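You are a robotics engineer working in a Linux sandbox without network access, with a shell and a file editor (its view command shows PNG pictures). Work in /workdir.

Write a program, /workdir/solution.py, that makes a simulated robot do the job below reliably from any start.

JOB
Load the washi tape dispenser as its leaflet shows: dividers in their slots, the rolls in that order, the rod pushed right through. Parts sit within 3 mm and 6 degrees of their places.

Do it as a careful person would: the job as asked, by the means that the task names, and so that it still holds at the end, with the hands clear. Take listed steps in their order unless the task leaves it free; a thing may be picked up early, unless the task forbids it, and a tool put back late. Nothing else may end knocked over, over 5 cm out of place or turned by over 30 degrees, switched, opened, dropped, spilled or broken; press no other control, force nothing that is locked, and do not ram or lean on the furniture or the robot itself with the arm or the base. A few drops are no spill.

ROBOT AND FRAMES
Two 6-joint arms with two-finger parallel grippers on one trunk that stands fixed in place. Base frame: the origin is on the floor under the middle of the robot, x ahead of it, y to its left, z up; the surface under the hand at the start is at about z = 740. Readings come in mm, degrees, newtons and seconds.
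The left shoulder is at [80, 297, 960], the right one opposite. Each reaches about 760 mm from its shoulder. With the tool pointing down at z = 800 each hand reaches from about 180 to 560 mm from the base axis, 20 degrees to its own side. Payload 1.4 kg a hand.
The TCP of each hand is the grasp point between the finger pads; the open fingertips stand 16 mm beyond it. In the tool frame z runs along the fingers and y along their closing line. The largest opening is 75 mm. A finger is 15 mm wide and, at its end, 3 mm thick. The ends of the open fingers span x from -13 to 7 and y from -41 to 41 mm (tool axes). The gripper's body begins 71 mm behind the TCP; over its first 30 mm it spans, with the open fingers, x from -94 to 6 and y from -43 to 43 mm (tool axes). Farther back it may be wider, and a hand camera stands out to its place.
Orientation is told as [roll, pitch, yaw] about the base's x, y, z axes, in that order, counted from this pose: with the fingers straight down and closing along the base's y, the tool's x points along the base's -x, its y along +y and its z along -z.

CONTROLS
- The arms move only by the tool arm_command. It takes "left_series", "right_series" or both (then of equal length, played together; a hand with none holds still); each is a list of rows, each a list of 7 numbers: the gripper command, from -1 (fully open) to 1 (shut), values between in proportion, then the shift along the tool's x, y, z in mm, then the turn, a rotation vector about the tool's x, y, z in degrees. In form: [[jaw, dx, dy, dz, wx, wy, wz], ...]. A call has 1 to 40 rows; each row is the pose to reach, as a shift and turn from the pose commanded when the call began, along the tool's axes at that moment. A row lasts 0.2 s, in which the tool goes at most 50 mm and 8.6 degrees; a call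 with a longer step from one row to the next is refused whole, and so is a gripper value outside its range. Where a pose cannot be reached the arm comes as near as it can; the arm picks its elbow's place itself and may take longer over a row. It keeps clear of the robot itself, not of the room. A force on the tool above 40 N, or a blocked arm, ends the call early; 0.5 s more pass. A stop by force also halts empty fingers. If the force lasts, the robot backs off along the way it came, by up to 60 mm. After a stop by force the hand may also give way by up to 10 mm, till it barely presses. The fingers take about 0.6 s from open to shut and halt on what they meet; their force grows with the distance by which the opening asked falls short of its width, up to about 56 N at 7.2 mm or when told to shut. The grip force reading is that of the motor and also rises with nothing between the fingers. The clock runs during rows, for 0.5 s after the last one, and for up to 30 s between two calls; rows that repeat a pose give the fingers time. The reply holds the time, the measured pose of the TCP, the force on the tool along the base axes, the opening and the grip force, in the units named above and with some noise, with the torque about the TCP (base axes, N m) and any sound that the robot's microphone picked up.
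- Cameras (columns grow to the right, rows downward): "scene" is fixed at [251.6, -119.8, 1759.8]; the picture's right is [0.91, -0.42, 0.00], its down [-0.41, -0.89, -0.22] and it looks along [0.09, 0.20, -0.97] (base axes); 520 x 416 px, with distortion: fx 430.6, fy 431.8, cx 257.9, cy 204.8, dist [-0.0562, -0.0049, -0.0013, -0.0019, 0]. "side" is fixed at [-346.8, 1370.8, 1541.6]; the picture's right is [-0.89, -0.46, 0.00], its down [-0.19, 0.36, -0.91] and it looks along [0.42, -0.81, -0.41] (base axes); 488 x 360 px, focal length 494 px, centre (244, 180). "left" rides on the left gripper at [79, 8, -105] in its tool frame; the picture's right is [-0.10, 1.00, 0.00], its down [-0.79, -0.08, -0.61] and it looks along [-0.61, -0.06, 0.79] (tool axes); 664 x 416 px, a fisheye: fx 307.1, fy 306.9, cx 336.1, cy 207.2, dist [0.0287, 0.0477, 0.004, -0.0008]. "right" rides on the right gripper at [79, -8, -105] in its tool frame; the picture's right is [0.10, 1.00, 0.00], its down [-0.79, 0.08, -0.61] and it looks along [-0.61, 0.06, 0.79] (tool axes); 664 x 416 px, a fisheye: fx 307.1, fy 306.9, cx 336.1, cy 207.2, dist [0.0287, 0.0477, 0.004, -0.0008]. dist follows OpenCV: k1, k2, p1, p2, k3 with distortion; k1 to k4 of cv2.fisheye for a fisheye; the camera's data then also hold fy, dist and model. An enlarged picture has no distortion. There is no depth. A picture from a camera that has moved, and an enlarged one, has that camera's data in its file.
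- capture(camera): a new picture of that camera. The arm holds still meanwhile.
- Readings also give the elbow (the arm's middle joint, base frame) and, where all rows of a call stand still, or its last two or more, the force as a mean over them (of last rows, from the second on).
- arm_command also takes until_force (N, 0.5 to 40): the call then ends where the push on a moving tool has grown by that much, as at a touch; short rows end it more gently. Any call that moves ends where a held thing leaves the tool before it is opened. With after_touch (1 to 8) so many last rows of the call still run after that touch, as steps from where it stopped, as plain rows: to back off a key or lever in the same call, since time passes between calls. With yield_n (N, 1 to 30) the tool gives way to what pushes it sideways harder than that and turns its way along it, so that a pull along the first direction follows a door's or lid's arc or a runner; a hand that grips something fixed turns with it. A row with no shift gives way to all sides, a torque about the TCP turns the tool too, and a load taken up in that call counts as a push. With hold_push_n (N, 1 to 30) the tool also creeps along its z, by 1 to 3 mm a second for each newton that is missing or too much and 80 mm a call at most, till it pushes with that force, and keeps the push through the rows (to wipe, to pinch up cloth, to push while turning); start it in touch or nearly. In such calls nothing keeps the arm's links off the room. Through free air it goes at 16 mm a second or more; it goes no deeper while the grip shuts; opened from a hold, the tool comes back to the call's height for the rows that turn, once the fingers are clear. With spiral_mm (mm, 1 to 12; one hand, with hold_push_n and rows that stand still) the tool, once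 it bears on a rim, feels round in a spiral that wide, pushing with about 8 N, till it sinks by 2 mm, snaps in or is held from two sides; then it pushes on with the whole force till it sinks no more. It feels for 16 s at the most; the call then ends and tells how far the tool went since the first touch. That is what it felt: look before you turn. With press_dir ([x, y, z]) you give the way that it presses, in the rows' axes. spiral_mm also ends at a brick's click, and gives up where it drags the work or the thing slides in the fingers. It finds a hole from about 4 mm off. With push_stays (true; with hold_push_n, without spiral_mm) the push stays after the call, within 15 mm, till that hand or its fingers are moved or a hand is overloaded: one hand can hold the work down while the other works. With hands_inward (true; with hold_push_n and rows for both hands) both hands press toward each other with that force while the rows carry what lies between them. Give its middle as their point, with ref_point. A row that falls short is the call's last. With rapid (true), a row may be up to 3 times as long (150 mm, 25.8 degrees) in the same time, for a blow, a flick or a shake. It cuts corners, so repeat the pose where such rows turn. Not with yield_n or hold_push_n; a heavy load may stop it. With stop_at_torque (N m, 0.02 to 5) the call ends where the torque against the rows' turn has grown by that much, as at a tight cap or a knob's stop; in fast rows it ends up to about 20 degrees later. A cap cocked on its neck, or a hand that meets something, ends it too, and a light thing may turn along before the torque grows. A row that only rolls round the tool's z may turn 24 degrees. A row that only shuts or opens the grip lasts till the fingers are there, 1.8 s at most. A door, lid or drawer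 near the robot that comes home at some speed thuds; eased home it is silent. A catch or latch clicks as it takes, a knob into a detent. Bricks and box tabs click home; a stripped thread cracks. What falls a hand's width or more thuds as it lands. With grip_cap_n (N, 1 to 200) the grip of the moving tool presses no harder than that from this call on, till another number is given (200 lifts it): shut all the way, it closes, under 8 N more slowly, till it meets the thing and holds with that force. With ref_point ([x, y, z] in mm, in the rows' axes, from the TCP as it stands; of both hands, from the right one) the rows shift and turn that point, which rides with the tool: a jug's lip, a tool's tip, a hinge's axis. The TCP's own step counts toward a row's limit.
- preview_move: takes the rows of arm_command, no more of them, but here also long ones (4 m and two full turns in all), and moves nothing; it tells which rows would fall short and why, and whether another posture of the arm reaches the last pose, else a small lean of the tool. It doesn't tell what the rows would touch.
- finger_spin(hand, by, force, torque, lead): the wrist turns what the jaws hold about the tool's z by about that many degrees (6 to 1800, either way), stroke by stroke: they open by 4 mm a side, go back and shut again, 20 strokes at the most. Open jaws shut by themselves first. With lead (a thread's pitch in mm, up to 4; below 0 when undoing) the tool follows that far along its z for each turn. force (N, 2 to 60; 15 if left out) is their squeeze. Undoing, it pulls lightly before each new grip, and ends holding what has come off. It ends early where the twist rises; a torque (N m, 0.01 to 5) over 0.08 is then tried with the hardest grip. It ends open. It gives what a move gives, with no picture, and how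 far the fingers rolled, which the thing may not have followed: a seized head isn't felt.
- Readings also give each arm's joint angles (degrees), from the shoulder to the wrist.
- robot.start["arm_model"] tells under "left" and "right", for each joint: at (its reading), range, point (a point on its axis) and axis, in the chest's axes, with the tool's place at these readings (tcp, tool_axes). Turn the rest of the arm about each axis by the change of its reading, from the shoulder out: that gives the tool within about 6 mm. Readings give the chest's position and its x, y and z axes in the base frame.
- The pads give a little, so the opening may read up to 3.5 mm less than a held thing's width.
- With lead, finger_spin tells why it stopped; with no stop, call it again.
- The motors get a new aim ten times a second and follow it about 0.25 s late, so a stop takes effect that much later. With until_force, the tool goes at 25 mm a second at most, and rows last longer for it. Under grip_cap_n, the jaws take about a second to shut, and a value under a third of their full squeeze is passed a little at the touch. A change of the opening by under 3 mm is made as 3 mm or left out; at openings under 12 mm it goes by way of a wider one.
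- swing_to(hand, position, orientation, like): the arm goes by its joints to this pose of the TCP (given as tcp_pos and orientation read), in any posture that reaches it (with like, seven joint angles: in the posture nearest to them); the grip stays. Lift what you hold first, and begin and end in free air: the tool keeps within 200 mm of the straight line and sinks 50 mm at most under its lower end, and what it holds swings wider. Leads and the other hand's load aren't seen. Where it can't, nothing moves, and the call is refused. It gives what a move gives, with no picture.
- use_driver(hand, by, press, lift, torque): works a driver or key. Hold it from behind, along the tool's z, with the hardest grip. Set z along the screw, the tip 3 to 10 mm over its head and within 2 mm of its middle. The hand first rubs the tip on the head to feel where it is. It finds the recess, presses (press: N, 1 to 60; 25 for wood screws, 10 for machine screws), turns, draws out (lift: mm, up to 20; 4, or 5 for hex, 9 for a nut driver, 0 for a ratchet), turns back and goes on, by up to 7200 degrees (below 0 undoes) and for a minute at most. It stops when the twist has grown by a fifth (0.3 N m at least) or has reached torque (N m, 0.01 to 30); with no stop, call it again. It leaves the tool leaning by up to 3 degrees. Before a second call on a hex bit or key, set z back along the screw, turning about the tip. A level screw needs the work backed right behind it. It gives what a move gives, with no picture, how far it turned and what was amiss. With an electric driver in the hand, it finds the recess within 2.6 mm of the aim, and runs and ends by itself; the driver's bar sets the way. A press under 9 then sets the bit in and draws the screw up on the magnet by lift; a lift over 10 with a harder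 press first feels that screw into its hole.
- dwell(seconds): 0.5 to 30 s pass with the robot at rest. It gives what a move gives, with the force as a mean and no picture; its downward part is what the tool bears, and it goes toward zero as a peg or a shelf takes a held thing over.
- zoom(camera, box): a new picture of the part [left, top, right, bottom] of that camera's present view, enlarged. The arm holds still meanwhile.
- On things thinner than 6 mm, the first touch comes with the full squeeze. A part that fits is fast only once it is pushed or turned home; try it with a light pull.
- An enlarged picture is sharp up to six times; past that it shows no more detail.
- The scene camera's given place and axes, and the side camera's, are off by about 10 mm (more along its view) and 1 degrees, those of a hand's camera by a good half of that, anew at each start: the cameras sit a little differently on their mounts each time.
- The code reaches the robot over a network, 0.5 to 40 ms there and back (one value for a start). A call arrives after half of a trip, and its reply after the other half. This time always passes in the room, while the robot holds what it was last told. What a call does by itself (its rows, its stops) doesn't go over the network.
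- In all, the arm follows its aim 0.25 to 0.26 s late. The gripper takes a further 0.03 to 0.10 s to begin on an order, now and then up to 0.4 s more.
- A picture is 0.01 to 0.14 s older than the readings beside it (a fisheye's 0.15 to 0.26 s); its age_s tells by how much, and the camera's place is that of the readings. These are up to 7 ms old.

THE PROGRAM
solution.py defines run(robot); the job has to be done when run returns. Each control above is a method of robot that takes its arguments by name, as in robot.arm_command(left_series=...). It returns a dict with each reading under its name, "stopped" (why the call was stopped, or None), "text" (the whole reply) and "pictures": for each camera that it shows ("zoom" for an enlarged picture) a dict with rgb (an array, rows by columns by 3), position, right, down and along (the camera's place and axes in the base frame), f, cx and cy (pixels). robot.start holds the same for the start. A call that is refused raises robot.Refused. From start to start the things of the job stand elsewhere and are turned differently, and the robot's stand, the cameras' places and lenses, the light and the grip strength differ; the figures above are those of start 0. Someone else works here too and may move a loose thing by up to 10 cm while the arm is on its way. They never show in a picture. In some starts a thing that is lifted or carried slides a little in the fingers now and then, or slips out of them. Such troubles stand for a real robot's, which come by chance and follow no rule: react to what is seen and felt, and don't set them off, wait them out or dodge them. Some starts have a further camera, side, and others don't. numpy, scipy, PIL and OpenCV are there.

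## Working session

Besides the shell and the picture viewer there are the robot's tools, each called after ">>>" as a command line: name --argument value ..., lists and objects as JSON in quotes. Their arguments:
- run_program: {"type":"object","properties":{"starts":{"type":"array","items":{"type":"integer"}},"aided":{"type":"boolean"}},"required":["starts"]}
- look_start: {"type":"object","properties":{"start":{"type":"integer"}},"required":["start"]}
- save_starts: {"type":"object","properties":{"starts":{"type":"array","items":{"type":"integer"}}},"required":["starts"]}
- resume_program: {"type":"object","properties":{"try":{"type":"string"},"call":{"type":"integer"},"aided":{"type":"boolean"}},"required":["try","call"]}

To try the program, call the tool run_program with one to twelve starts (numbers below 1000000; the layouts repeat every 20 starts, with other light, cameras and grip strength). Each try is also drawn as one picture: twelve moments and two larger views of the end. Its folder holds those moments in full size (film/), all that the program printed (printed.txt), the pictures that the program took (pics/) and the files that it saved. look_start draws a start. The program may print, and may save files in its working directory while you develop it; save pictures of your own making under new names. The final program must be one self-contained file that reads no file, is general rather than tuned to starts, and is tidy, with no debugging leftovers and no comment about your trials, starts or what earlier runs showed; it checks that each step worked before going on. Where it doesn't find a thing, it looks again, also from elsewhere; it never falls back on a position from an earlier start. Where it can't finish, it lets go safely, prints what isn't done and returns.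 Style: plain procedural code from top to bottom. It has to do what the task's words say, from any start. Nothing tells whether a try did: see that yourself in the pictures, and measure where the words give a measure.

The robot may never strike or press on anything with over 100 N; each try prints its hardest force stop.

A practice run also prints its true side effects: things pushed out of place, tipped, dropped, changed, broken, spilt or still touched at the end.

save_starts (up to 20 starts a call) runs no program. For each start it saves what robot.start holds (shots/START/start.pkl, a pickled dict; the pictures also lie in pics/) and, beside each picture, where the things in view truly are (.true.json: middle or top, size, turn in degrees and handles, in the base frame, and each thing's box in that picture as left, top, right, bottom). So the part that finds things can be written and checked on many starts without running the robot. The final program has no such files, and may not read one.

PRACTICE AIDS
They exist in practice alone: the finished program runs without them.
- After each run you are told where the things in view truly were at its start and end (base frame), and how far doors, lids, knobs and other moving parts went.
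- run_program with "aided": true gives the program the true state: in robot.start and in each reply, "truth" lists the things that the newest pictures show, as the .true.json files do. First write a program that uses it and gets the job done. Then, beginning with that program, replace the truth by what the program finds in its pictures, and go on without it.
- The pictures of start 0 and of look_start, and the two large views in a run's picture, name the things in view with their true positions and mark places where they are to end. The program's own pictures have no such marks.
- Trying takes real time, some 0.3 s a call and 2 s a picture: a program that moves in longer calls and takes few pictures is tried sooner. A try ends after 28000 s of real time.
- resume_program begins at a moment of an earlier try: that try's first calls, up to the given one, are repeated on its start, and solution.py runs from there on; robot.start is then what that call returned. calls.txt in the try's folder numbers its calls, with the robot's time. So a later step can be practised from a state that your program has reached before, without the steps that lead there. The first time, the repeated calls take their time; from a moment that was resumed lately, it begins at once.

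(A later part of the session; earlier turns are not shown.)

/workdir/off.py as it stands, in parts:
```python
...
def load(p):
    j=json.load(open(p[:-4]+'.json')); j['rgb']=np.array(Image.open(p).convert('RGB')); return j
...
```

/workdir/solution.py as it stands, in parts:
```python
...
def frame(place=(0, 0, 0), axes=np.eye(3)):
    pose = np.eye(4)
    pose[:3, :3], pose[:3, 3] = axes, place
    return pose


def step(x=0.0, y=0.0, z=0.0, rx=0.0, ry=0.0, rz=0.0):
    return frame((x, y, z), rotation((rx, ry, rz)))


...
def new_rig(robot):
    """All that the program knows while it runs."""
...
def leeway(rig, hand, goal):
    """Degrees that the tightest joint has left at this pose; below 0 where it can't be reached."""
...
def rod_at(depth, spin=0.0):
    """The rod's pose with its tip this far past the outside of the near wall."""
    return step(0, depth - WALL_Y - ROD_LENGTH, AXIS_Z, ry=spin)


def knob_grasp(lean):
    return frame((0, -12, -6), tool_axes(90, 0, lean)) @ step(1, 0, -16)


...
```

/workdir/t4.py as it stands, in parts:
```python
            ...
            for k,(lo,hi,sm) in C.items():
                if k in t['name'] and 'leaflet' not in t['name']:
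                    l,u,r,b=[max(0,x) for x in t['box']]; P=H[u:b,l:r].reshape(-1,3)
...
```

```bash
cd /workdir && ./lg 1 | cut -c1-230 | tail -60; cat exp2.py
```

```text
/workdir/runs/013_start1
leeway 41.74 41.74
 moved left [-1. -3.1 1.5 -0.4 -0. -0.3]
brace [-0.6 0.25 -15.72 0.22 -0.34 0.24]
brace [0.21 0.14 -4.52 -0.12 0.29 -0.2]
brace [0.21 -0.04 -4.4 -0.11 -0.05 0.]
 moved left [-1.2 -0.2 -3.4 0.4 0.1 -0.1]
braced [-1.79 -4.94 -1. 1.53 0.18 -0.65] [-2.5 11. 23.9] None
held rod 0.63 [0.6 0.79 0.66] [0.08 -192.83 37.68 0.08 -0.17 0.27] dT [-0.9 -0.1 -0. 0. -0. -0.] dG [0.1 -0.2 0.1 -0.1 -0. -0.1] F [-0.2 0.5 -0.4] 297.40
held rod 0.63 [0.6 0.78 0.67] [-0.08 -192.36 37.9 0.02 -0.08 0.16] dT [0.5 -0.3 0.2 -0. 0. 0.1] dG [-0. -0.3 0.3 -0. -0. 0.] F [-1.1 -0.7 -1.5] 299.30
held rod 0.63 [0.62 0.79 0.67] [-0.04 -192.28 37.87 0.06 -0.05 0.16] dT [-0. -0.1 -0. -0. 0. 0.] dG [-0. 0.1 -0.1 0.1 -0. -0.] F [-1.1 -0.7 -1.5] 299.30
checkpoint braced 301
held rod 0.63 [0.58 0.79 0.66] [0.13 -187.89 39.24 -0.08 0.12 -0.11] dT [0.2 -0.2 -0.3 -0. -0. 0.1] dG [0.1 -0.1 0. -0.1 -0. -0.] F [-2. -0.7 -0.3] 302.40
 L [-2.2 9.5 21.6] [413.1 76.2 817.1] R [2.9 -17.5 88.1]
held rod 0.63 [0.59 0.79 0.65] [-0.35 -185.97 37.37 -0.35 0.29 -0.25] dT [0.2 0. 0.1 0.1 0. 0.1] dG [-0. -0.3 0.4 0.6 -0. -0.1] F [-2.5 -3.6 0.6] 304.80
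 L [-1.4 10.3 22.9] [413.3 75.7 817.1] R [3.1 -16.6 88.1]
held rod 0.63 [0.59 0.8 0.71] [-1.37 -185.82 35.24 0.71 0.03 -0.64] dT [0.4 0.3 0.2 0. 0.1 0.1] dG [0.1 -0.1 0.5 2.4 -0. -0.3] F [3.3 -4.7 1.3] 306.90
 L [-1.4 10. 22.5] [413.3 75.6 817.1] R [2.8 -15.3 88.2]
held rod 0.63 [0.54 0.81 0.64] [-0.54 -185.8 38.25 -0.68 0.09 -0.28] dT [0.4 -0.4 0.3 0. -0.1 -0.] dG [0. -0. 0.1 0.5 -0. 0.] F [-2.6 -7.1 0.8] 309.10
 L [-1.8 10.9 23.4] [413.4 75.6 816.9] R [2.9 -13.4 88.6]
held rod 0.63 [0.44 0.8 0.67] [-0.84 -184.42 36.76 -0.03 -0.03 -0.47] dT [-0.1 0.5 0.1 0.1 0.2 0.2] dG [0. -0. 0.3 1.6 -0. -0.] F [-2.7 -9.5 0.2] 311.40
 L [-2.4 10.8 23.8] [413.4 75.5 816.9] R [2.8 -12.6 88.7]
held rod 0.63 [0.56 0.8 0.66] [-1.08 -182.09 38.5 -0.98 0.08 -0.74] dT [-0.9 0.4 -0.7 0.2 0.6 0.3] dG [-0. 0.4 -0.2 0.9 -0. -0.] F [-1.7 -9.7 1.6] 313.70
 L [-1.8 11.5 24.2] [413.4 75.5 816.9] R [3. -11.4 88.8]
held rod 0.63 [0.53 0.79 0.68] [-0.13 -182.01 37.49 -0.51 0.21 -0.36] dT [0.7 -0.1 0.7 -0. -0.3 0.2] dG [0. -0.6 0.7 0.6 -0. 0.] F [-2.1 -11.8 1.8] 316.00
 L [-1.4 10.3 23.7] [413.5 75.5 816.9] R [3.1 -11. 89.3]
held rod 0.63 [0.56 0.8 0.7] [0.27 -181.46 36.38 -0.01 -0.03 -0.16] dT [0.9 -0.1 0.9 -0.2 -0.2 -0.] dG [0. -0.5 0.6 0.8 -0. -0.] F [0.9 -11.9 -0.1] 318.10
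 L [-1.8 10.4 23.7] [413.5 75.5 816.9] R [2.7 -10.5 89.6]
held rod 0.63 [0.54 0.8 0.7] [-0.05 -177.73 37.71 -0.55 -0.01 -0.32] dT [0.9 -0.3 0.8 -0.2 -0.2 -0.1] dG [0. -0.2 0.2 -0.1 -0. -0.] F [3.1 -11.2 -1.] 320.30
 L [-1.9 11.1 23.5] [413.5 75.5 816.9] R [2.5 -9.8 89.4]
held rod 0.63 [0.48 0.79 0.69] [0.33 -174.83 38.21 -0.82 -0.06 -0.09] dT [-0. 0.2 -0.2 -0.1 0. 0.] dG [0. -0.1 0. -0.3 -0. -0.1] F [-1.8 -13.7 -0.4] 322.40
 L [-2. 11.4 23.5] [413.5 75.4 816.9] R [2.4 -9.9 89.7]
held rod 0.64 [0.48 0.79 0.72] [-0. -170.93 37.8 -0.54 -0.19 -0.26] dT [0.3 -0.3 0.4 -0.1 -0. 0.] dG [-0. 0.1 -0.1 0. -0. -0.] F [6.4 -8.7 -2.] 324.70
 L [-1.3 9.8 23.7] [413.5 75.4 816.9] R [2.2 -10.1 89.6]
held rod 0.63 [0.48 0.79 0.72] [0.27 -166.25 37.84 -0.55 0.02 -0.11] dT [0.1 -0.3 -0.3 -0.1 -0.1 -0.] dG [-0. -0.1 0. -0.2 -0. -0.] F [0. -11.5 0.] 326.70
 L [-1.3 10.4 23.1] [413.5 75.4 816.9] R [2.3 -10.2 89.7]
held rod 0.63 [0.54 0.76 0.71] [-0.3 -160.08 38.07 -0.29 -0.38 0.08] dT [-0.7 0.5 -1.3 0. 0.7 -0.4] dG [-0. 0.6 -0.6 0.7 -0. -0.1] F [1.6 -11.8 -0.6] 328.80
 L [-0.9 10.6 22.7] [413.6 75.4 816.9] R [2. -10.5 89.7]
held rod 0.63 [0.54 0.74 0.7] [0. -152.26 39.57 -1.17 -0.47 0.28] dT [-1.5 0.5 -1.5 0.3 1.2 0.2] dG [-0. 0.8 -0.9 0.1 -0. -0.1] F [-1.5 -12.4 0.5] 331.10
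 L [-1.6 9.9 24.5] [413.6 75.4 816.9] R [2.2 -10.7 90.2]
held rod 0.62 [0.41 0.72 0.65] [-0.46 -145.68 37.2 0.46 0.39 -0.01] dT [0.6 -0.5 -0.4 0. -0.1 -0.] dG [-0. 0.5 -0.5 0.3 -0. 0.] F [-2.1 -13.6 0.] 333.30
 L [-2. 10.1 23.2] [413.6 75.4 816.9] R [3.1 -11.9 89.6]
held rod 0.63 [0.51 0.72 0.67] [0.41 -140.72 37.94 0.03 0.38 0.63] dT [1.6 -0.4 1.4 -0.3 -1. -0.3] dG [0.1 -0.5 0.3 -1.3 -0. 0.] F [0.5 -13.4 -1.6] 335.40
 L [-1.1 11.2 22.7] [413.6 75.4 816.9] R [2.9 -11.8 89.9]
held rod 0.62 [0.56 0.71 0.65] [-0.74 -134.9 37.62 0.24 0.14 -0.2] dT [0.4 -0.1 0.3 -0.1 -0.2 -0.] dG [-0. -0.1 0.1 -0.2 -0. -0.] F [2.6 -12.7 -1.4] 337.60
 L [-0.5 10.4 23.8] [413.6 75.4 816.9] R [2.5 -12. 89.1]
held rod 0.63 [0.55 0.69 0.66] [-0.4 -129.69 38.42 -0.4 0.26 0.11] dT [-0.7 0.2 -0.4 0.1 0.2 0.] dG [0. -0. -0.1 -0.4 -0. 0.] F [-0.6 -13.6 -1.8] 339.80
 L [-1.2 9.9 23.] [413.6 75.3 816.9] R [2.7 -12. 89.4]
held rod 0.62 [0.56 0.67 0.63] [-0.69 -124.31 37.91 0.14 0.02 -0.38] dT [1.3 -0.2 0.2 -0.1 -0.5 0.] dG [0. -0. -0.1 -0.3 0. 0.] F [-0.6 -12.6 -1.1] 342.00
 L [-0.7 10.1 23.6] [413.7 75.3 816.9] R [2.3 -12.3 89.]
held rod 0.62 [0.56 0.63 0.58] [0.11 -118.55 38.51 -0.24 0.07 0.23] dT [0.1 0.2 0. -0.1 -0. 0.] dG [-0. -0. -0.1 -0.4 0. 0.] F [-1.6 -13.5 -0.4] 344.30
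 L [-1.5 11. 23.6] [413.7 75.3 816.9] R [2.3 -12.3 89.6]
held rod 0.62 [0.56 0.61 0.56] [-0.13 -115.51 38.89 -0.42 -0.05 0.11] dT [0.1 -0.4 -0.1 0. -0. -0.] dG [-0. -0.1 0.1 0.3 -0. -0.] F [0.3 -14.4 0.9] 346.60
 L [-1.2 10.7 23.9] [413.7 75.3 816.9] R [2.2 -11.8 89.5]
held rod 0.62 [0.55 0.56 0.5] [-0.48 -110.28 38.06 0.21 -0.04 -0.33] dT [0.1 0.1 -0. -0.1 -0. -0.1] dG [0. -0.1 0.1 0.5 0. 0.1] F [1. -12.6 0.] 348.80
 L [-1.1 10.5 24.1] [413.7 75.2 816.9] R [2.1 -11.9 88.9]
held rod 0.61 [0.55 0.52 0.47] [0.21 -103.29 38.6 -0.18 -0.02 0.44] dT [0.1 0.1 0.5 -0.1 0. -0.1] dG [0. 0.2 -0.2 -0.4 0. 0.] F [-1.8 -14.8 -1.8] 351.00
 L [-1.1 10.4 22.3] [413.7 75.2 816.9] R [2.1 -12. 89.5]
held rod 0.60 [0.54 0.49 0.44] [0.07 -99.67 38.69 -0.37 -0.07 0.42] dT [0.1 -0. -0.2 -0.1 -0. -0.] dG [0. -0.2 0.2 0.1 -0. 0.1] F [-0.2 -15.1 -0.7] 353.20
 L [-2.7 11.8 23.1] [413.8 75. 816.6] R [2. -11.7 89.4]
def fixrig(rig):
    for p in rig['seated']: p['shape']=DIVIDER if p['name']=='divider' else ROLL
    for h in HANDS:
        if rig[h]['held']: rig[h]['held']['shape']={'d':DIVIDER,'r':ROD}.get(rig[h]['held']['name'][0],ROLL)
at = lambda depth: step(0, -WALL_Y - 125 + depth, AXIS_Z)
def brace(rig,h):
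    W=rig['dispenser']
    ax=tool_axes(0,10,-25)
    tip=W@frame((0,61,WALL_TOP),ax)@step(0,0,-16)
    log('leeway',leeway(rig,h,tip),leeway(rig,h,tip@step(0,0,-50)))
    rig[h]['jaw']=1.
    move(rig,h,tip@step(0,0,-50)); watch(rig,h,30)
    for d in (15,5,5):
        move(rig,h,tip@step(0,0,-d),10); v=watch(rig,h,5); log('brace',twist(inv(tip)@tool_pose(rig,h)))
    r=play(rig,h,[np.zeros(6)]*20,hold_push_n=25,push_stays=True); v=watch(rig,h,5); log('braced',twist(inv(tip)@tool_pose(rig,h)),reading(rig,h,'contact_force'),r['stopped'])
def run(robot):
    rig=restore(robot,'012_start1/cp_mouth.pkl'); fixrig(rig); hand='right'
    brace(rig,'left')
    f=sight_held(rig,hand)
    steer(rig,hand,at(-2),(1,2,1,1,90,1),3); f=sight_held(rig,hand)
    checkpoint(rig,'braced')
    for i in range(24):
        d=f[1]+WALL_Y+125
        if d>100: break
        carry(rig,hand,at(d+6),2); f=sight_held(rig,hand); log('      L',reading(rig,'left','contact_force'),reading(rig,'left','tcp_pos'),'R',reading(rig,hand,'orientation'))
```

```bash
cd /workdir && ls runs/014_start3 | grep -E "^o" | sed -n '95,135p' | tr '\n' ' '; cat mont.py; cat t2.py
```

```text
o095_held.jpg o096_held.jpg o097_held.jpg o098_held.jpg o099_held.jpg o100_held.jpg o101_held.jpg o102_held.jpg o103_seated.jpg o104_seated.jpg o105_loose.jpg o106_loose.jpg o107_loose.jpg o108_loose.jpg o109_held.jpg o110_held.jpg o111_held.jpg o112_held.jpg o113_held.jpg o114_held.jpg o115_held.jpg o116_held.jpg o117_held.jpg o118_held.jpg o119_held.jpg o120_held.jpg o121_held.jpg o122_held.jpg o123_seated.jpg o124_seated.jpg o125_loose.jpg o126_loose.jpg o127_loose.jpg o128_loose.jpg o129_held.jpg o130_held.jpg o131_held.jpg o132_held.jpg o133_held.jpg o134_held.jpg o135_held.jpg import sys, cv2, numpy as np
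def mont(files, out, cols=3, w=664, h=None, label=True):
    ims=[]
    for f in files:
        im=cv2.imread(f) if isinstance(f,str) else f
        s=w/im.shape[1]
        if h and im.shape[0]*s>h: s=h/im.shape[0]
        im=cv2.resize(im,None,fx=s,fy=s,interpolation=cv2.INTER_AREA if s<1 else cv2.INTER_CUBIC)
        if label and isinstance(f,str): cv2.putText(im,'/'.join(f.split('/')[1::2])[-34:],(3,14),0,0.45,(0,255,255),1)
        ims.append(im)
    rows=[]
    for i in range(0,len(ims),cols):
        r=ims[i:i+cols]; H=max(x.shape[0] for x in r)
        row=np.zeros((H,w*cols,3),np.uint8)
        for j,x in enumerate(r): row[:x.shape[0],j*w:j*w+min(w,x.shape[1])]=x[:,:w]
        rows.append(row)
    cv2.imwrite(out,np.vstack(rows))
if __name__=='__main__':
    mont(sys.argv[4:],sys.argv[1],int(sys.argv[2]),int(sys.argv[3]))
import pickle,numpy as np
from solution import *
st=pickle.load(open('shots/0/start.pkl','rb'))
class R: start=st
rig=new_rig(R)
print(np.array(st['arm_model']['right']['range']).round(0).tolist())
print(np.array(st['arm_model']['right']['point']).round(0).tolist(), st['arm_model']['right']['tcp'])
at = lambda depth: step(0, -WALL_Y - 125 + depth, AXIS_Z)
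for D in [(350,66),(400,16),(450,66),(350,-84),(350,-34),(400,-84),(450,-34),(500,16),(350,116)]:
    W=frame((D[0]+14,D[1],748)); print(D,'brace',[round(leeway(rig,'left',W@frame((0,61,56),tool_axes(0,lx,-25))@step(0,0,-d))) for lx in (0,10,20) for d in (16,66)])
    for ly in (15,20,25,30,35):
        row=[]
        for lx in (-15,0,15,30):
            g=frame((0,-12,-6),tool_axes(90,lx,ly))@step(1,0,-16)
            ps=[step(-115,-309.5,18),step(-115,-309.5,68),at(-15),at(125)]
            row.append('/'.join('%3d'%leeway(rig,'right',W@p@g) for p in ps))
        print('  ',ly,' | '.join(row))
```

```bash
cd /workdir && d=runs/014_start3; python3 mont.py v/m.png 3 620 $d/o133_held.jpg $d/o134_held.jpg $d/o135_held.jpg $d/o136_held.jpg $d/o137_held.jpg $d/o138_held.jpg
```

```text
(no output)
```

View /workdir/v/m.png

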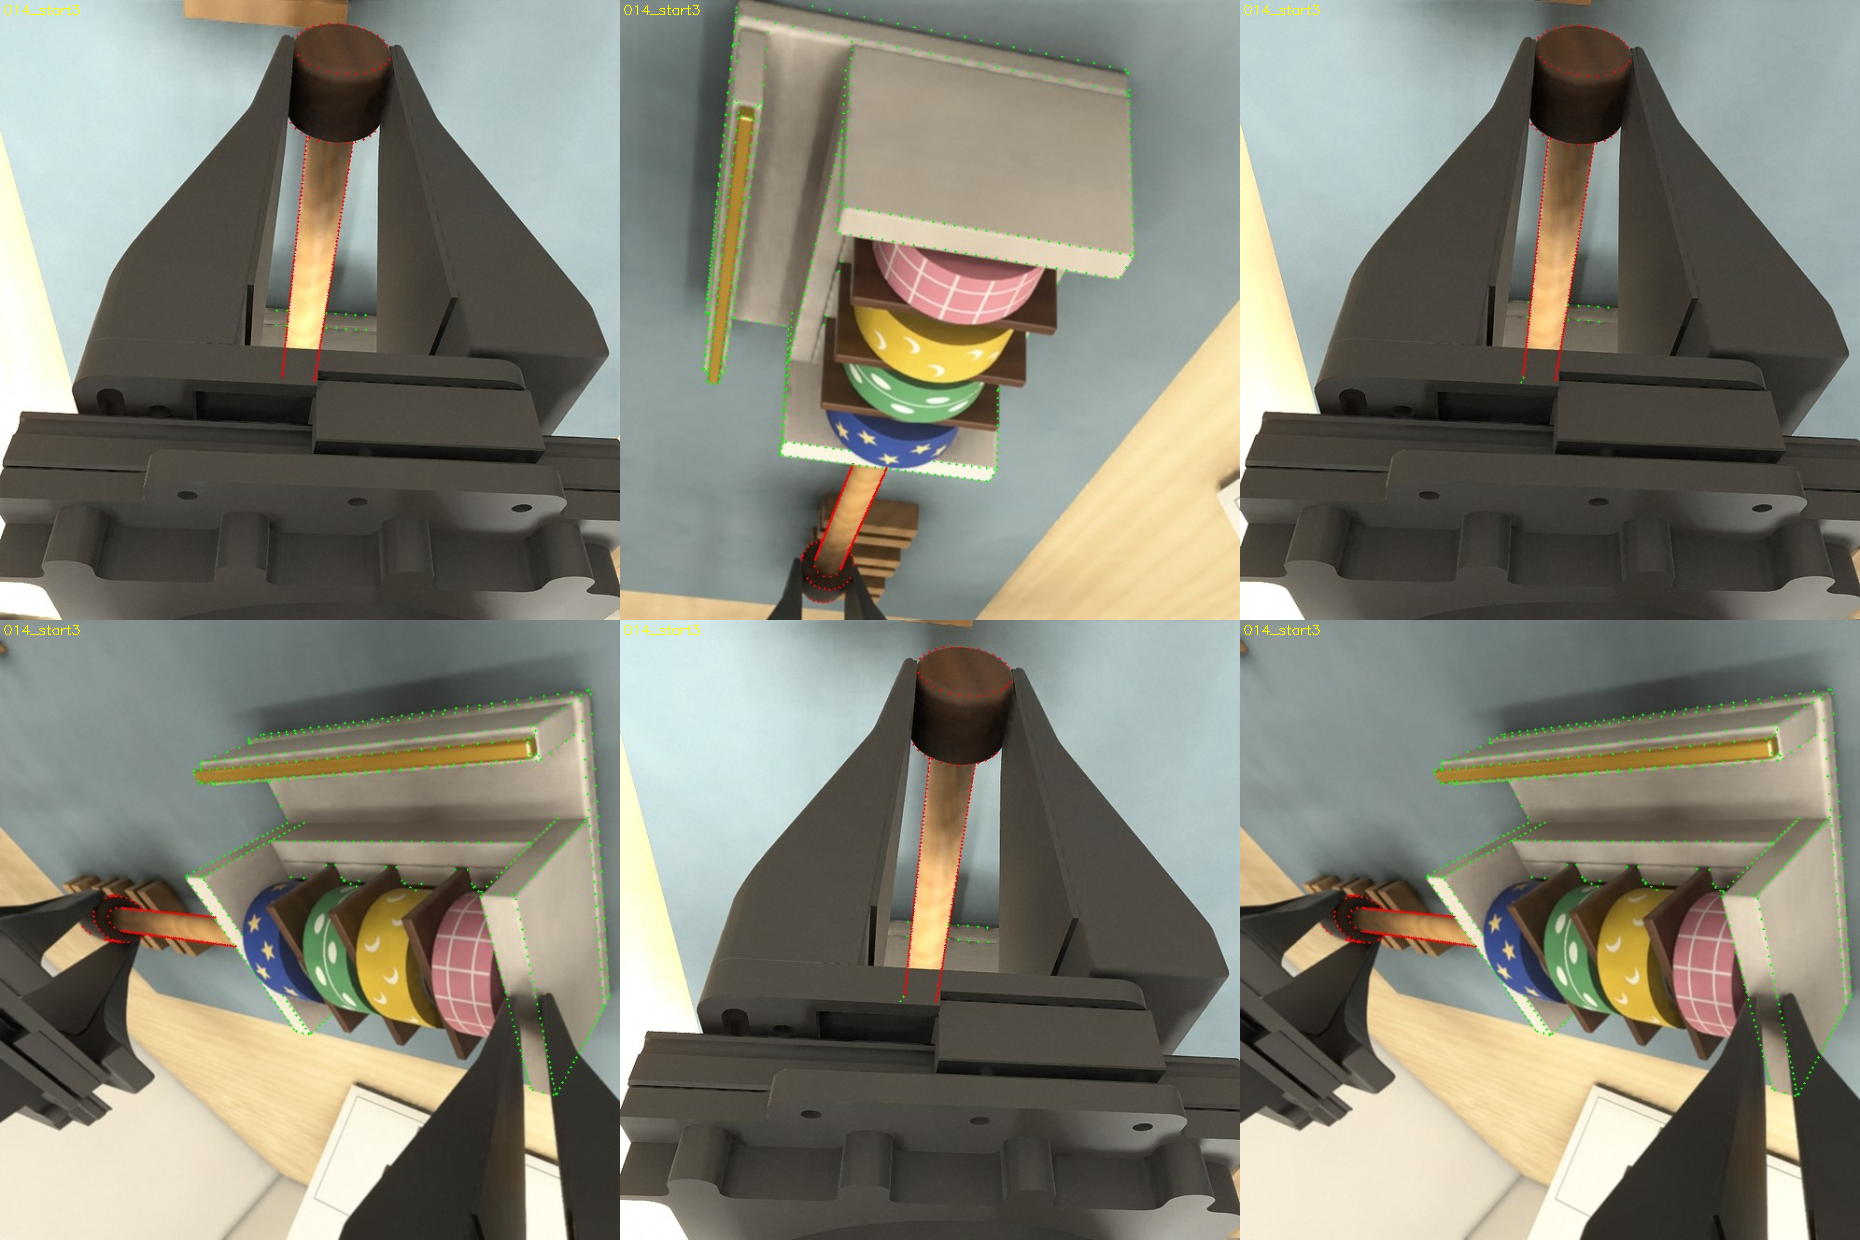

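```bash
cd /workdir && d=runs/014_start3; ls $d | grep -E "^o" | tail -12 | tr '\n' ' '; f=($(ls $d/o*.jpg | tail -10)); python3 mont.py v/m.png 3 620 ${f[0]} ${f[1]} ${f[6]} ${f[7]} ${f[8]} ${f[9]}
```

```text
o220_held.jpg o221_held.jpg o222_held.jpg o223_held.jpg o224_held.jpg o225_held.jpg o226_held.jpg o227_held.jpg o228_held.jpg o229_held.jpg o230_seated.jpg o231_seated.jpg 
```

View /workdir/v/m.png

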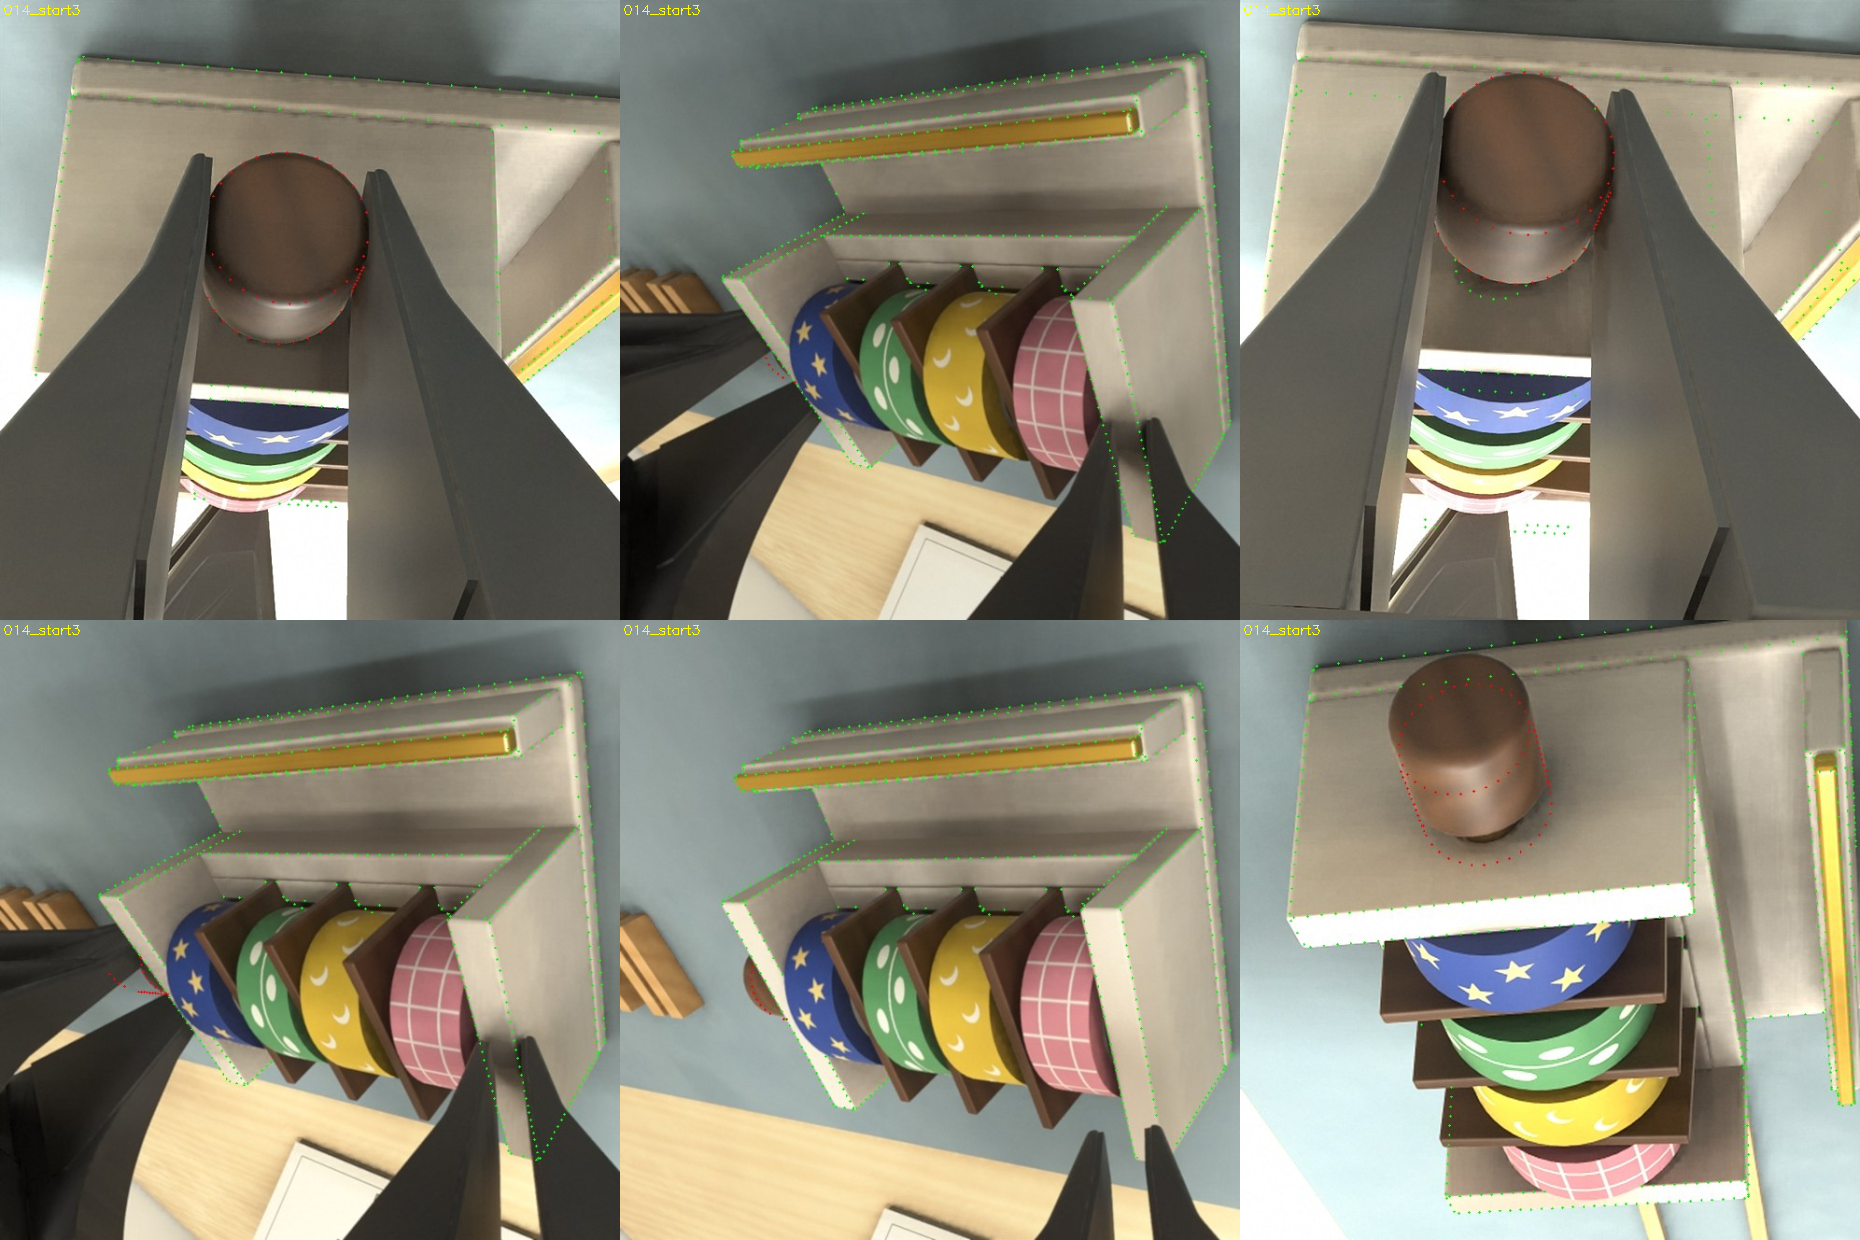

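```bash
cd /workdir && sed -i "s/if k in t\['name'\] and 'leaflet' not in t\['name'\]:/if k in t['name'] and 'leaflet' not in t['name'] and t.get('box'):/" t4.py && python3 t4.py
cat > t2.py <<'E'
import pickle,numpy as np
from solution import *
st=pickle.load(open('shots/0/start.pkl','rb'))
class R: start=st
rig=new_rig(R)
print(np.array(st['arm_model']['right']['range']).round(0).tolist())
for D in [(350,66),(400,16),(450,66),(350,-84),(350,-34),(400,-84),(450,-34),(500,16),(350,116)]:
    W=frame((D[0]+14,D[1],748)); print(D)
    for ly in (10,15,20,25,35):
        row=[]
        for sp in (-25,-12,0,12,25):
            g=step(ry=sp)@knob_grasp(ly)
            ps=[step(-115,-309.5,18),step(-115,-309.5,68),rod_at(-15),rod_at(125)]
            row.append('/'.join('%3d'%leeway(rig,'right',W@p@g) for p in ps))
        print('  ',ly,' | '.join(row))
E
python3 t2.py
```

```text
wb 0 [[0.93, 1.0, 0.83], [1.05, 1.0, 0.94], [1.19, 1.0, 1.05]]
   pink 36 [335.19, 342.94, 354.41, 365.78, 367.11] [0.2, 0.24, 0.27, 0.31, 0.39] [0.51, 0.57, 0.72, 0.91, 0.96]
   yellow 33 [40.48, 43.78, 46.35, 49.04, 52.84] [0.51, 0.55, 0.58, 0.61, 0.68] [0.52, 0.61, 0.76, 0.92, 0.95]
   green 39 [97.85, 106.16, 122.35, 138.01, 143.32] [0.28, 0.3, 0.31, 0.33, 0.39] [0.32, 0.43, 0.53, 0.64, 0.76]
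   blue 31 [224.41, 226.34, 227.24, 229.62, 230.42] [0.45, 0.46, 0.5, 0.53, 0.54] [0.35, 0.4, 0.5, 0.6, 0.64]
   divider 109 [22.57, 24.09, 26.02, 27.86, 29.77] [0.36, 0.42, 0.5, 0.56, 0.68] [0.14, 0.17, 0.23, 0.33, 0.47]
   board 34 [142.43, 165.06, 196.49, 204.31, 230.74] [0.04, 0.07, 0.15, 0.22, 0.31] [0.4, 0.42, 0.5, 0.61, 0.65]
   dispenser 34 [26.49, 29.24, 33.46, 43.96, 66.3] [0.02, 0.06, 0.12, 0.21, 0.31] [0.42, 0.45, 0.55, 0.65, 0.7]
wb 1 [[0.93, 1.0, 0.83], [1.05, 1.0, 0.94], [1.19, 1.0, 1.05]]
   pink 36 [319.94, 332.61, 344.08, 350.73, 356.23] [0.2, 0.23, 0.24, 0.26, 0.28] [0.41, 0.49, 0.66, 0.83, 0.93]
   yellow 33 [45.31, 45.98, 48.48, 50.31, 53.37] [0.53, 0.54, 0.56, 0.58, 0.59] [0.45, 0.54, 0.73, 0.86, 0.97]
   green 39 [128.79, 131.38, 135.36, 143.85, 150.74] [0.28, 0.29, 0.31, 0.34, 0.36] [0.33, 0.47, 0.55, 0.64, 0.75]
   blue 33 [226.41, 226.6, 227.47, 228.24, 229.65] [0.46, 0.49, 0.51, 0.54, 0.56] [0.4, 0.44, 0.51, 0.61, 0.7]
   divider 109 [23.68, 24.52, 25.74, 27.03, 31.43] [0.34, 0.4, 0.46, 0.5, 0.54] [0.14, 0.16, 0.22, 0.3, 0.45]
   board 34 [197.76, 200.19, 204.17, 206.93, 208.51] [0.14, 0.16, 0.2, 0.24, 0.29] [0.38, 0.45, 0.5, 0.62, 0.7]
   dispenser 34 [19.39, 24.93, 31.26, 36.06, 48.07] [0.02, 0.03, 0.07, 0.11, 0.21] [0.39, 0.41, 0.52, 0.6, 0.68]
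[[-148.0, 173.0], [-88.0, 118.0], [0.0, 0.0], [2.0, 175.0], [-88.0, 88.0], [2.0, 178.0], [-118.0, 118.0]]
(350, 66)
   10  -1/  6/ 34/ 46 |  11/ 17/ 47/ 41 |  22/ 28/ 47/ 35 |  34/ 38/ 38/ 27 |  39/ 28/ 20/ 10
   15  -2/  4/ 31/ 49 |   9/ 16/ 44/ 43 |  21/ 27/ 48/ 37 |  33/ 37/ 40/ 30 |  35/ 28/ 22/ 17
   20  -3/  4/ 28/ 51 |   9/ 15/ 41/ 46 |  21/ 26/ 50/ 40 |  33/ 34/ 43/ 33 |  32/ 28/ 24/ 23
   25  -3/  4/ 26/ 47 |   9/ 15/ 39/ 48 |  21/ 26/ 49/ 42 |  29/ 29/ 44/ 35 |  29/ 28/ 26/ 27
   35   0/  6/ 23/ 40 |  11/ 16/ 36/ 50 |  18/ 18/ 45/ 46 |  20/ 20/ 44/ 40 |  22/ 22/ 30/ 32
(400, 16)
   10   7/ 12/ 39/ 47 |  20/ 25/ 46/ 41 |  29/ 29/ 43/ 33 |  29/ 29/ 31/ 24 |  28/ 22/ 11/  1
   15   7/ 13/ 37/ 49 |  21/ 24/ 44/ 43 |  25/ 25/ 43/ 35 |  25/ 25/ 32/ 27 |  26/ 21/ 12/  7
   20   8/ 14/ 36/ 51 |  19/ 19/ 42/ 45 |  21/ 21/ 41/ 37 |  22/ 22/ 33/ 29 |  23/ 20/ 13/ 12
   25  10/ 12/ 35/ 48 |  14/ 14/ 39/ 46 |  16/ 16/ 38/ 39 |  18/ 18/ 35/ 31 |  20/ 19/ 14/ 17
   35  -1/ -1/ 34/ 43 |   3/  3/ 34/ 49 |   7/  7/ 33/ 43 |  10/ 10/ 33/ 35 |  14/ 14/ 16/ 25
(450, 66)
   10  19/ 23/ 49/ 36 |  33/ 37/ 41/ 28 |  39/ 39/ 32/ 17 |  37/ 33/ 20/-17 |  26/ 17/-12/-52
   15  18/ 22/ 49/ 39 |  32/ 36/ 42/ 31 |  35/ 35/ 34/ 21 |  34/ 33/ 23/  3 |  26/ 17/ -5/-46
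   20  18/ 22/ 47/ 41 |  31/ 33/ 43/ 33 |  32/ 32/ 35/ 24 |  32/ 32/ 25/ 11 |  26/ 17/ -1/-38
   25  18/ 22/ 45/ 43 |  29/ 29/ 44/ 36 |  29/ 29/ 36/ 27 |  29/ 29/ 26/ 15 |  26/ 17/  2/-29
   35  20/ 20/ 41/ 46 |  21/ 21/ 42/ 39 |  22/ 22/ 38/ 32 |  22/ 22/ 29/ 22 |  23/ 16/  7/  3
(350, -84)
   10 -11/-11/ 23/ 33 |  -4/ -4/ 30/ 45 |   1/  1/ 29/ 48 |   5/  5/ 29/ 38 |  10/ 10/ 19/ 20
   15 -18/-18/ 23/ 30 |  -9/ -9/ 26/ 43 |  -3/ -3/ 26/ 49 |   2/  2/ 26/ 40 |   7/  7/ 19/ 22
   20 -24/-24/ 22/ 27 | -15/-15/ 22/ 40 |  -7/ -7/ 23/ 50 |  -1/ -1/ 24/ 42 |   4/  4/ 18/ 24
   25 -31/-31/ 18/ 25 | -20/-20/ 18/ 38 | -11/-11/ 19/ 48 |  -4/ -4/ 21/ 44 |   1/  1/ 17/ 26
   35 -43/-43/  7/ 23 | -30/-30/ 10/ 36 | -20/-20/ 12/ 43 | -11/-11/ 14/ 42 |  -3/ -3/ 14/ 29
(350, -34)
   10   0/  7/ 24/ 40 |  11/ 11/ 38/ 51 |  14/ 14/ 39/ 44 |  17/ 17/ 37/ 37 |  19/ 19/ 20/ 19
   15   0/  0/ 23/ 37 |   5/  5/ 37/ 49 |   9/  9/ 36/ 46 |  12/ 12/ 35/ 39 |  16/ 16/ 21/ 22
   20  -8/ -8/ 22/ 34 |   0/  0/ 34/ 46 |   4/  4/ 33/ 48 |   8/  8/ 32/ 41 |  12/ 12/ 21/ 25
   25 -16/-16/ 22/ 31 |  -7/ -7/ 30/ 43 |   0/  0/ 30/ 49 |   4/  4/ 30/ 42 |   9/  9/ 21/ 28
   35 -31/-31/ 22/ 26 | -19/-19/ 22/ 38 | -10/-10/ 23/ 51 |  -3/ -3/ 23/ 45 |   3/  3/ 20/ 34
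(400, -84)
   10  -1/ -1/ 29/ 43 |   2/  2/ 29/ 48 |   6/  6/ 29/ 41 |   9/  9/ 29/ 30 |  12/ 12/ 10/ 10
   15  -6/ -6/ 26/ 41 |  -1/ -1/ 26/ 49 |   2/  2/ 26/ 42 |   6/  6/ 27/ 33 |  10/ 10/ 10/ 12
   20 -12/-12/ 23/ 38 |  -6/ -6/ 23/ 48 |  -1/ -1/ 24/ 43 |   3/  3/ 24/ 35 |   7/  7/  9/ 14
   25 -18/-18/ 19/ 37 | -11/-11/ 20/ 46 |  -5/ -5/ 21/ 44 |   0/  0/ 21/ 36 |   5/  5/  8/ 16
   35 -30/-30/ 11/ 35 | -21/-21/ 12/ 42 | -13/-13/ 14/ 41 |  -6/ -6/ 16/ 38 |   0/  0/  6/ 20
(450, -34)
   10  16/ 16/ 37/ 46 |  17/ 17/ 37/ 38 |  19/ 19/ 36/ 30 |  20/ 20/ 22/ 18 |  21/ 14/ -2/-23
   15  12/ 12/ 35/ 48 |  13/ 13/ 34/ 40 |  15/ 15/ 34/ 31 |  17/ 17/ 23/ 21 |  19/ 13/ -1/-13
   20   7/  7/ 32/ 49 |   9/  9/ 32/ 41 |  12/ 12/ 32/ 33 |  14/ 14/ 23/ 23 |  16/ 11/ -1/ -5
   25   2/  2/ 29/ 50 |   5/  5/ 29/ 43 |   8/  8/ 29/ 34 |  11/ 11/ 23/ 25 |  14/ 10/  0/  0
   35  -9/ -9/ 24/ 47 |  -4/ -4/ 24/ 45 |   0/  0/ 24/ 37 |   4/  4/ 22/ 28 |   8/  5/ -1/  9
(500, 16)
   10  29/ 29/ 42/ 35 |  29/ 29/ 36/ 25 |  28/ 28/ 25/ 12 |  28/ 26/  7/-34 |  16/  8/-45/-63
   15  25/ 25/ 40/ 37 |  25/ 25/ 37/ 28 |  26/ 26/ 26/ 15 |  26/ 26/  9/-28 |  16/  8/-42/-64
   20  22/ 22/ 38/ 39 |  22/ 22/ 37/ 30 |  23/ 23/ 27/ 19 |  23/ 23/ 11/-18 |  15/  7/-37/-59
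   25  18/ 18/ 36/ 40 |  19/ 19/ 36/ 32 |  19/ 19/ 28/ 21 |  20/ 20/ 13/ -1 |  14/  6/-35/-53
   35   9/  9/ 32/ 43 |  11/ 11/ 32/ 35 |  12/ 12/ 29/ 25 |  14/ 14/ 15/ 11 |  11/  3/-30/-40
(350, 116)
   10   5/ 11/ 42/ 40 |  15/ 21/ 50/ 34 |  26/ 31/ 44/ 28 |  37/ 41/ 36/ 19 |  41/ 30/ 18/ -3
   15   2/  8/ 38/ 43 |  13/ 19/ 50/ 37 |  24/ 29/ 45/ 31 |  35/ 40/ 38/ 23 |  42/ 31/ 22/ 10
   20   0/  6/ 35/ 46 |  11/ 17/ 47/ 40 |  22/ 27/ 47/ 34 |  34/ 38/ 40/ 27 |  43/ 32/ 25/ 16
   25  -2/  4/ 32/ 48 |   9/ 15/ 44/ 43 |  21/ 26/ 48/ 37 |  33/ 37/ 42/ 30 |  40/ 33/ 28/ 21
   35  -4/  2/ 27/ 49 |   7/ 13/ 39/ 47 |  19/ 24/ 51/ 42 |  31/ 35/ 45/ 36 |  34/ 33/ 35/ 28
```

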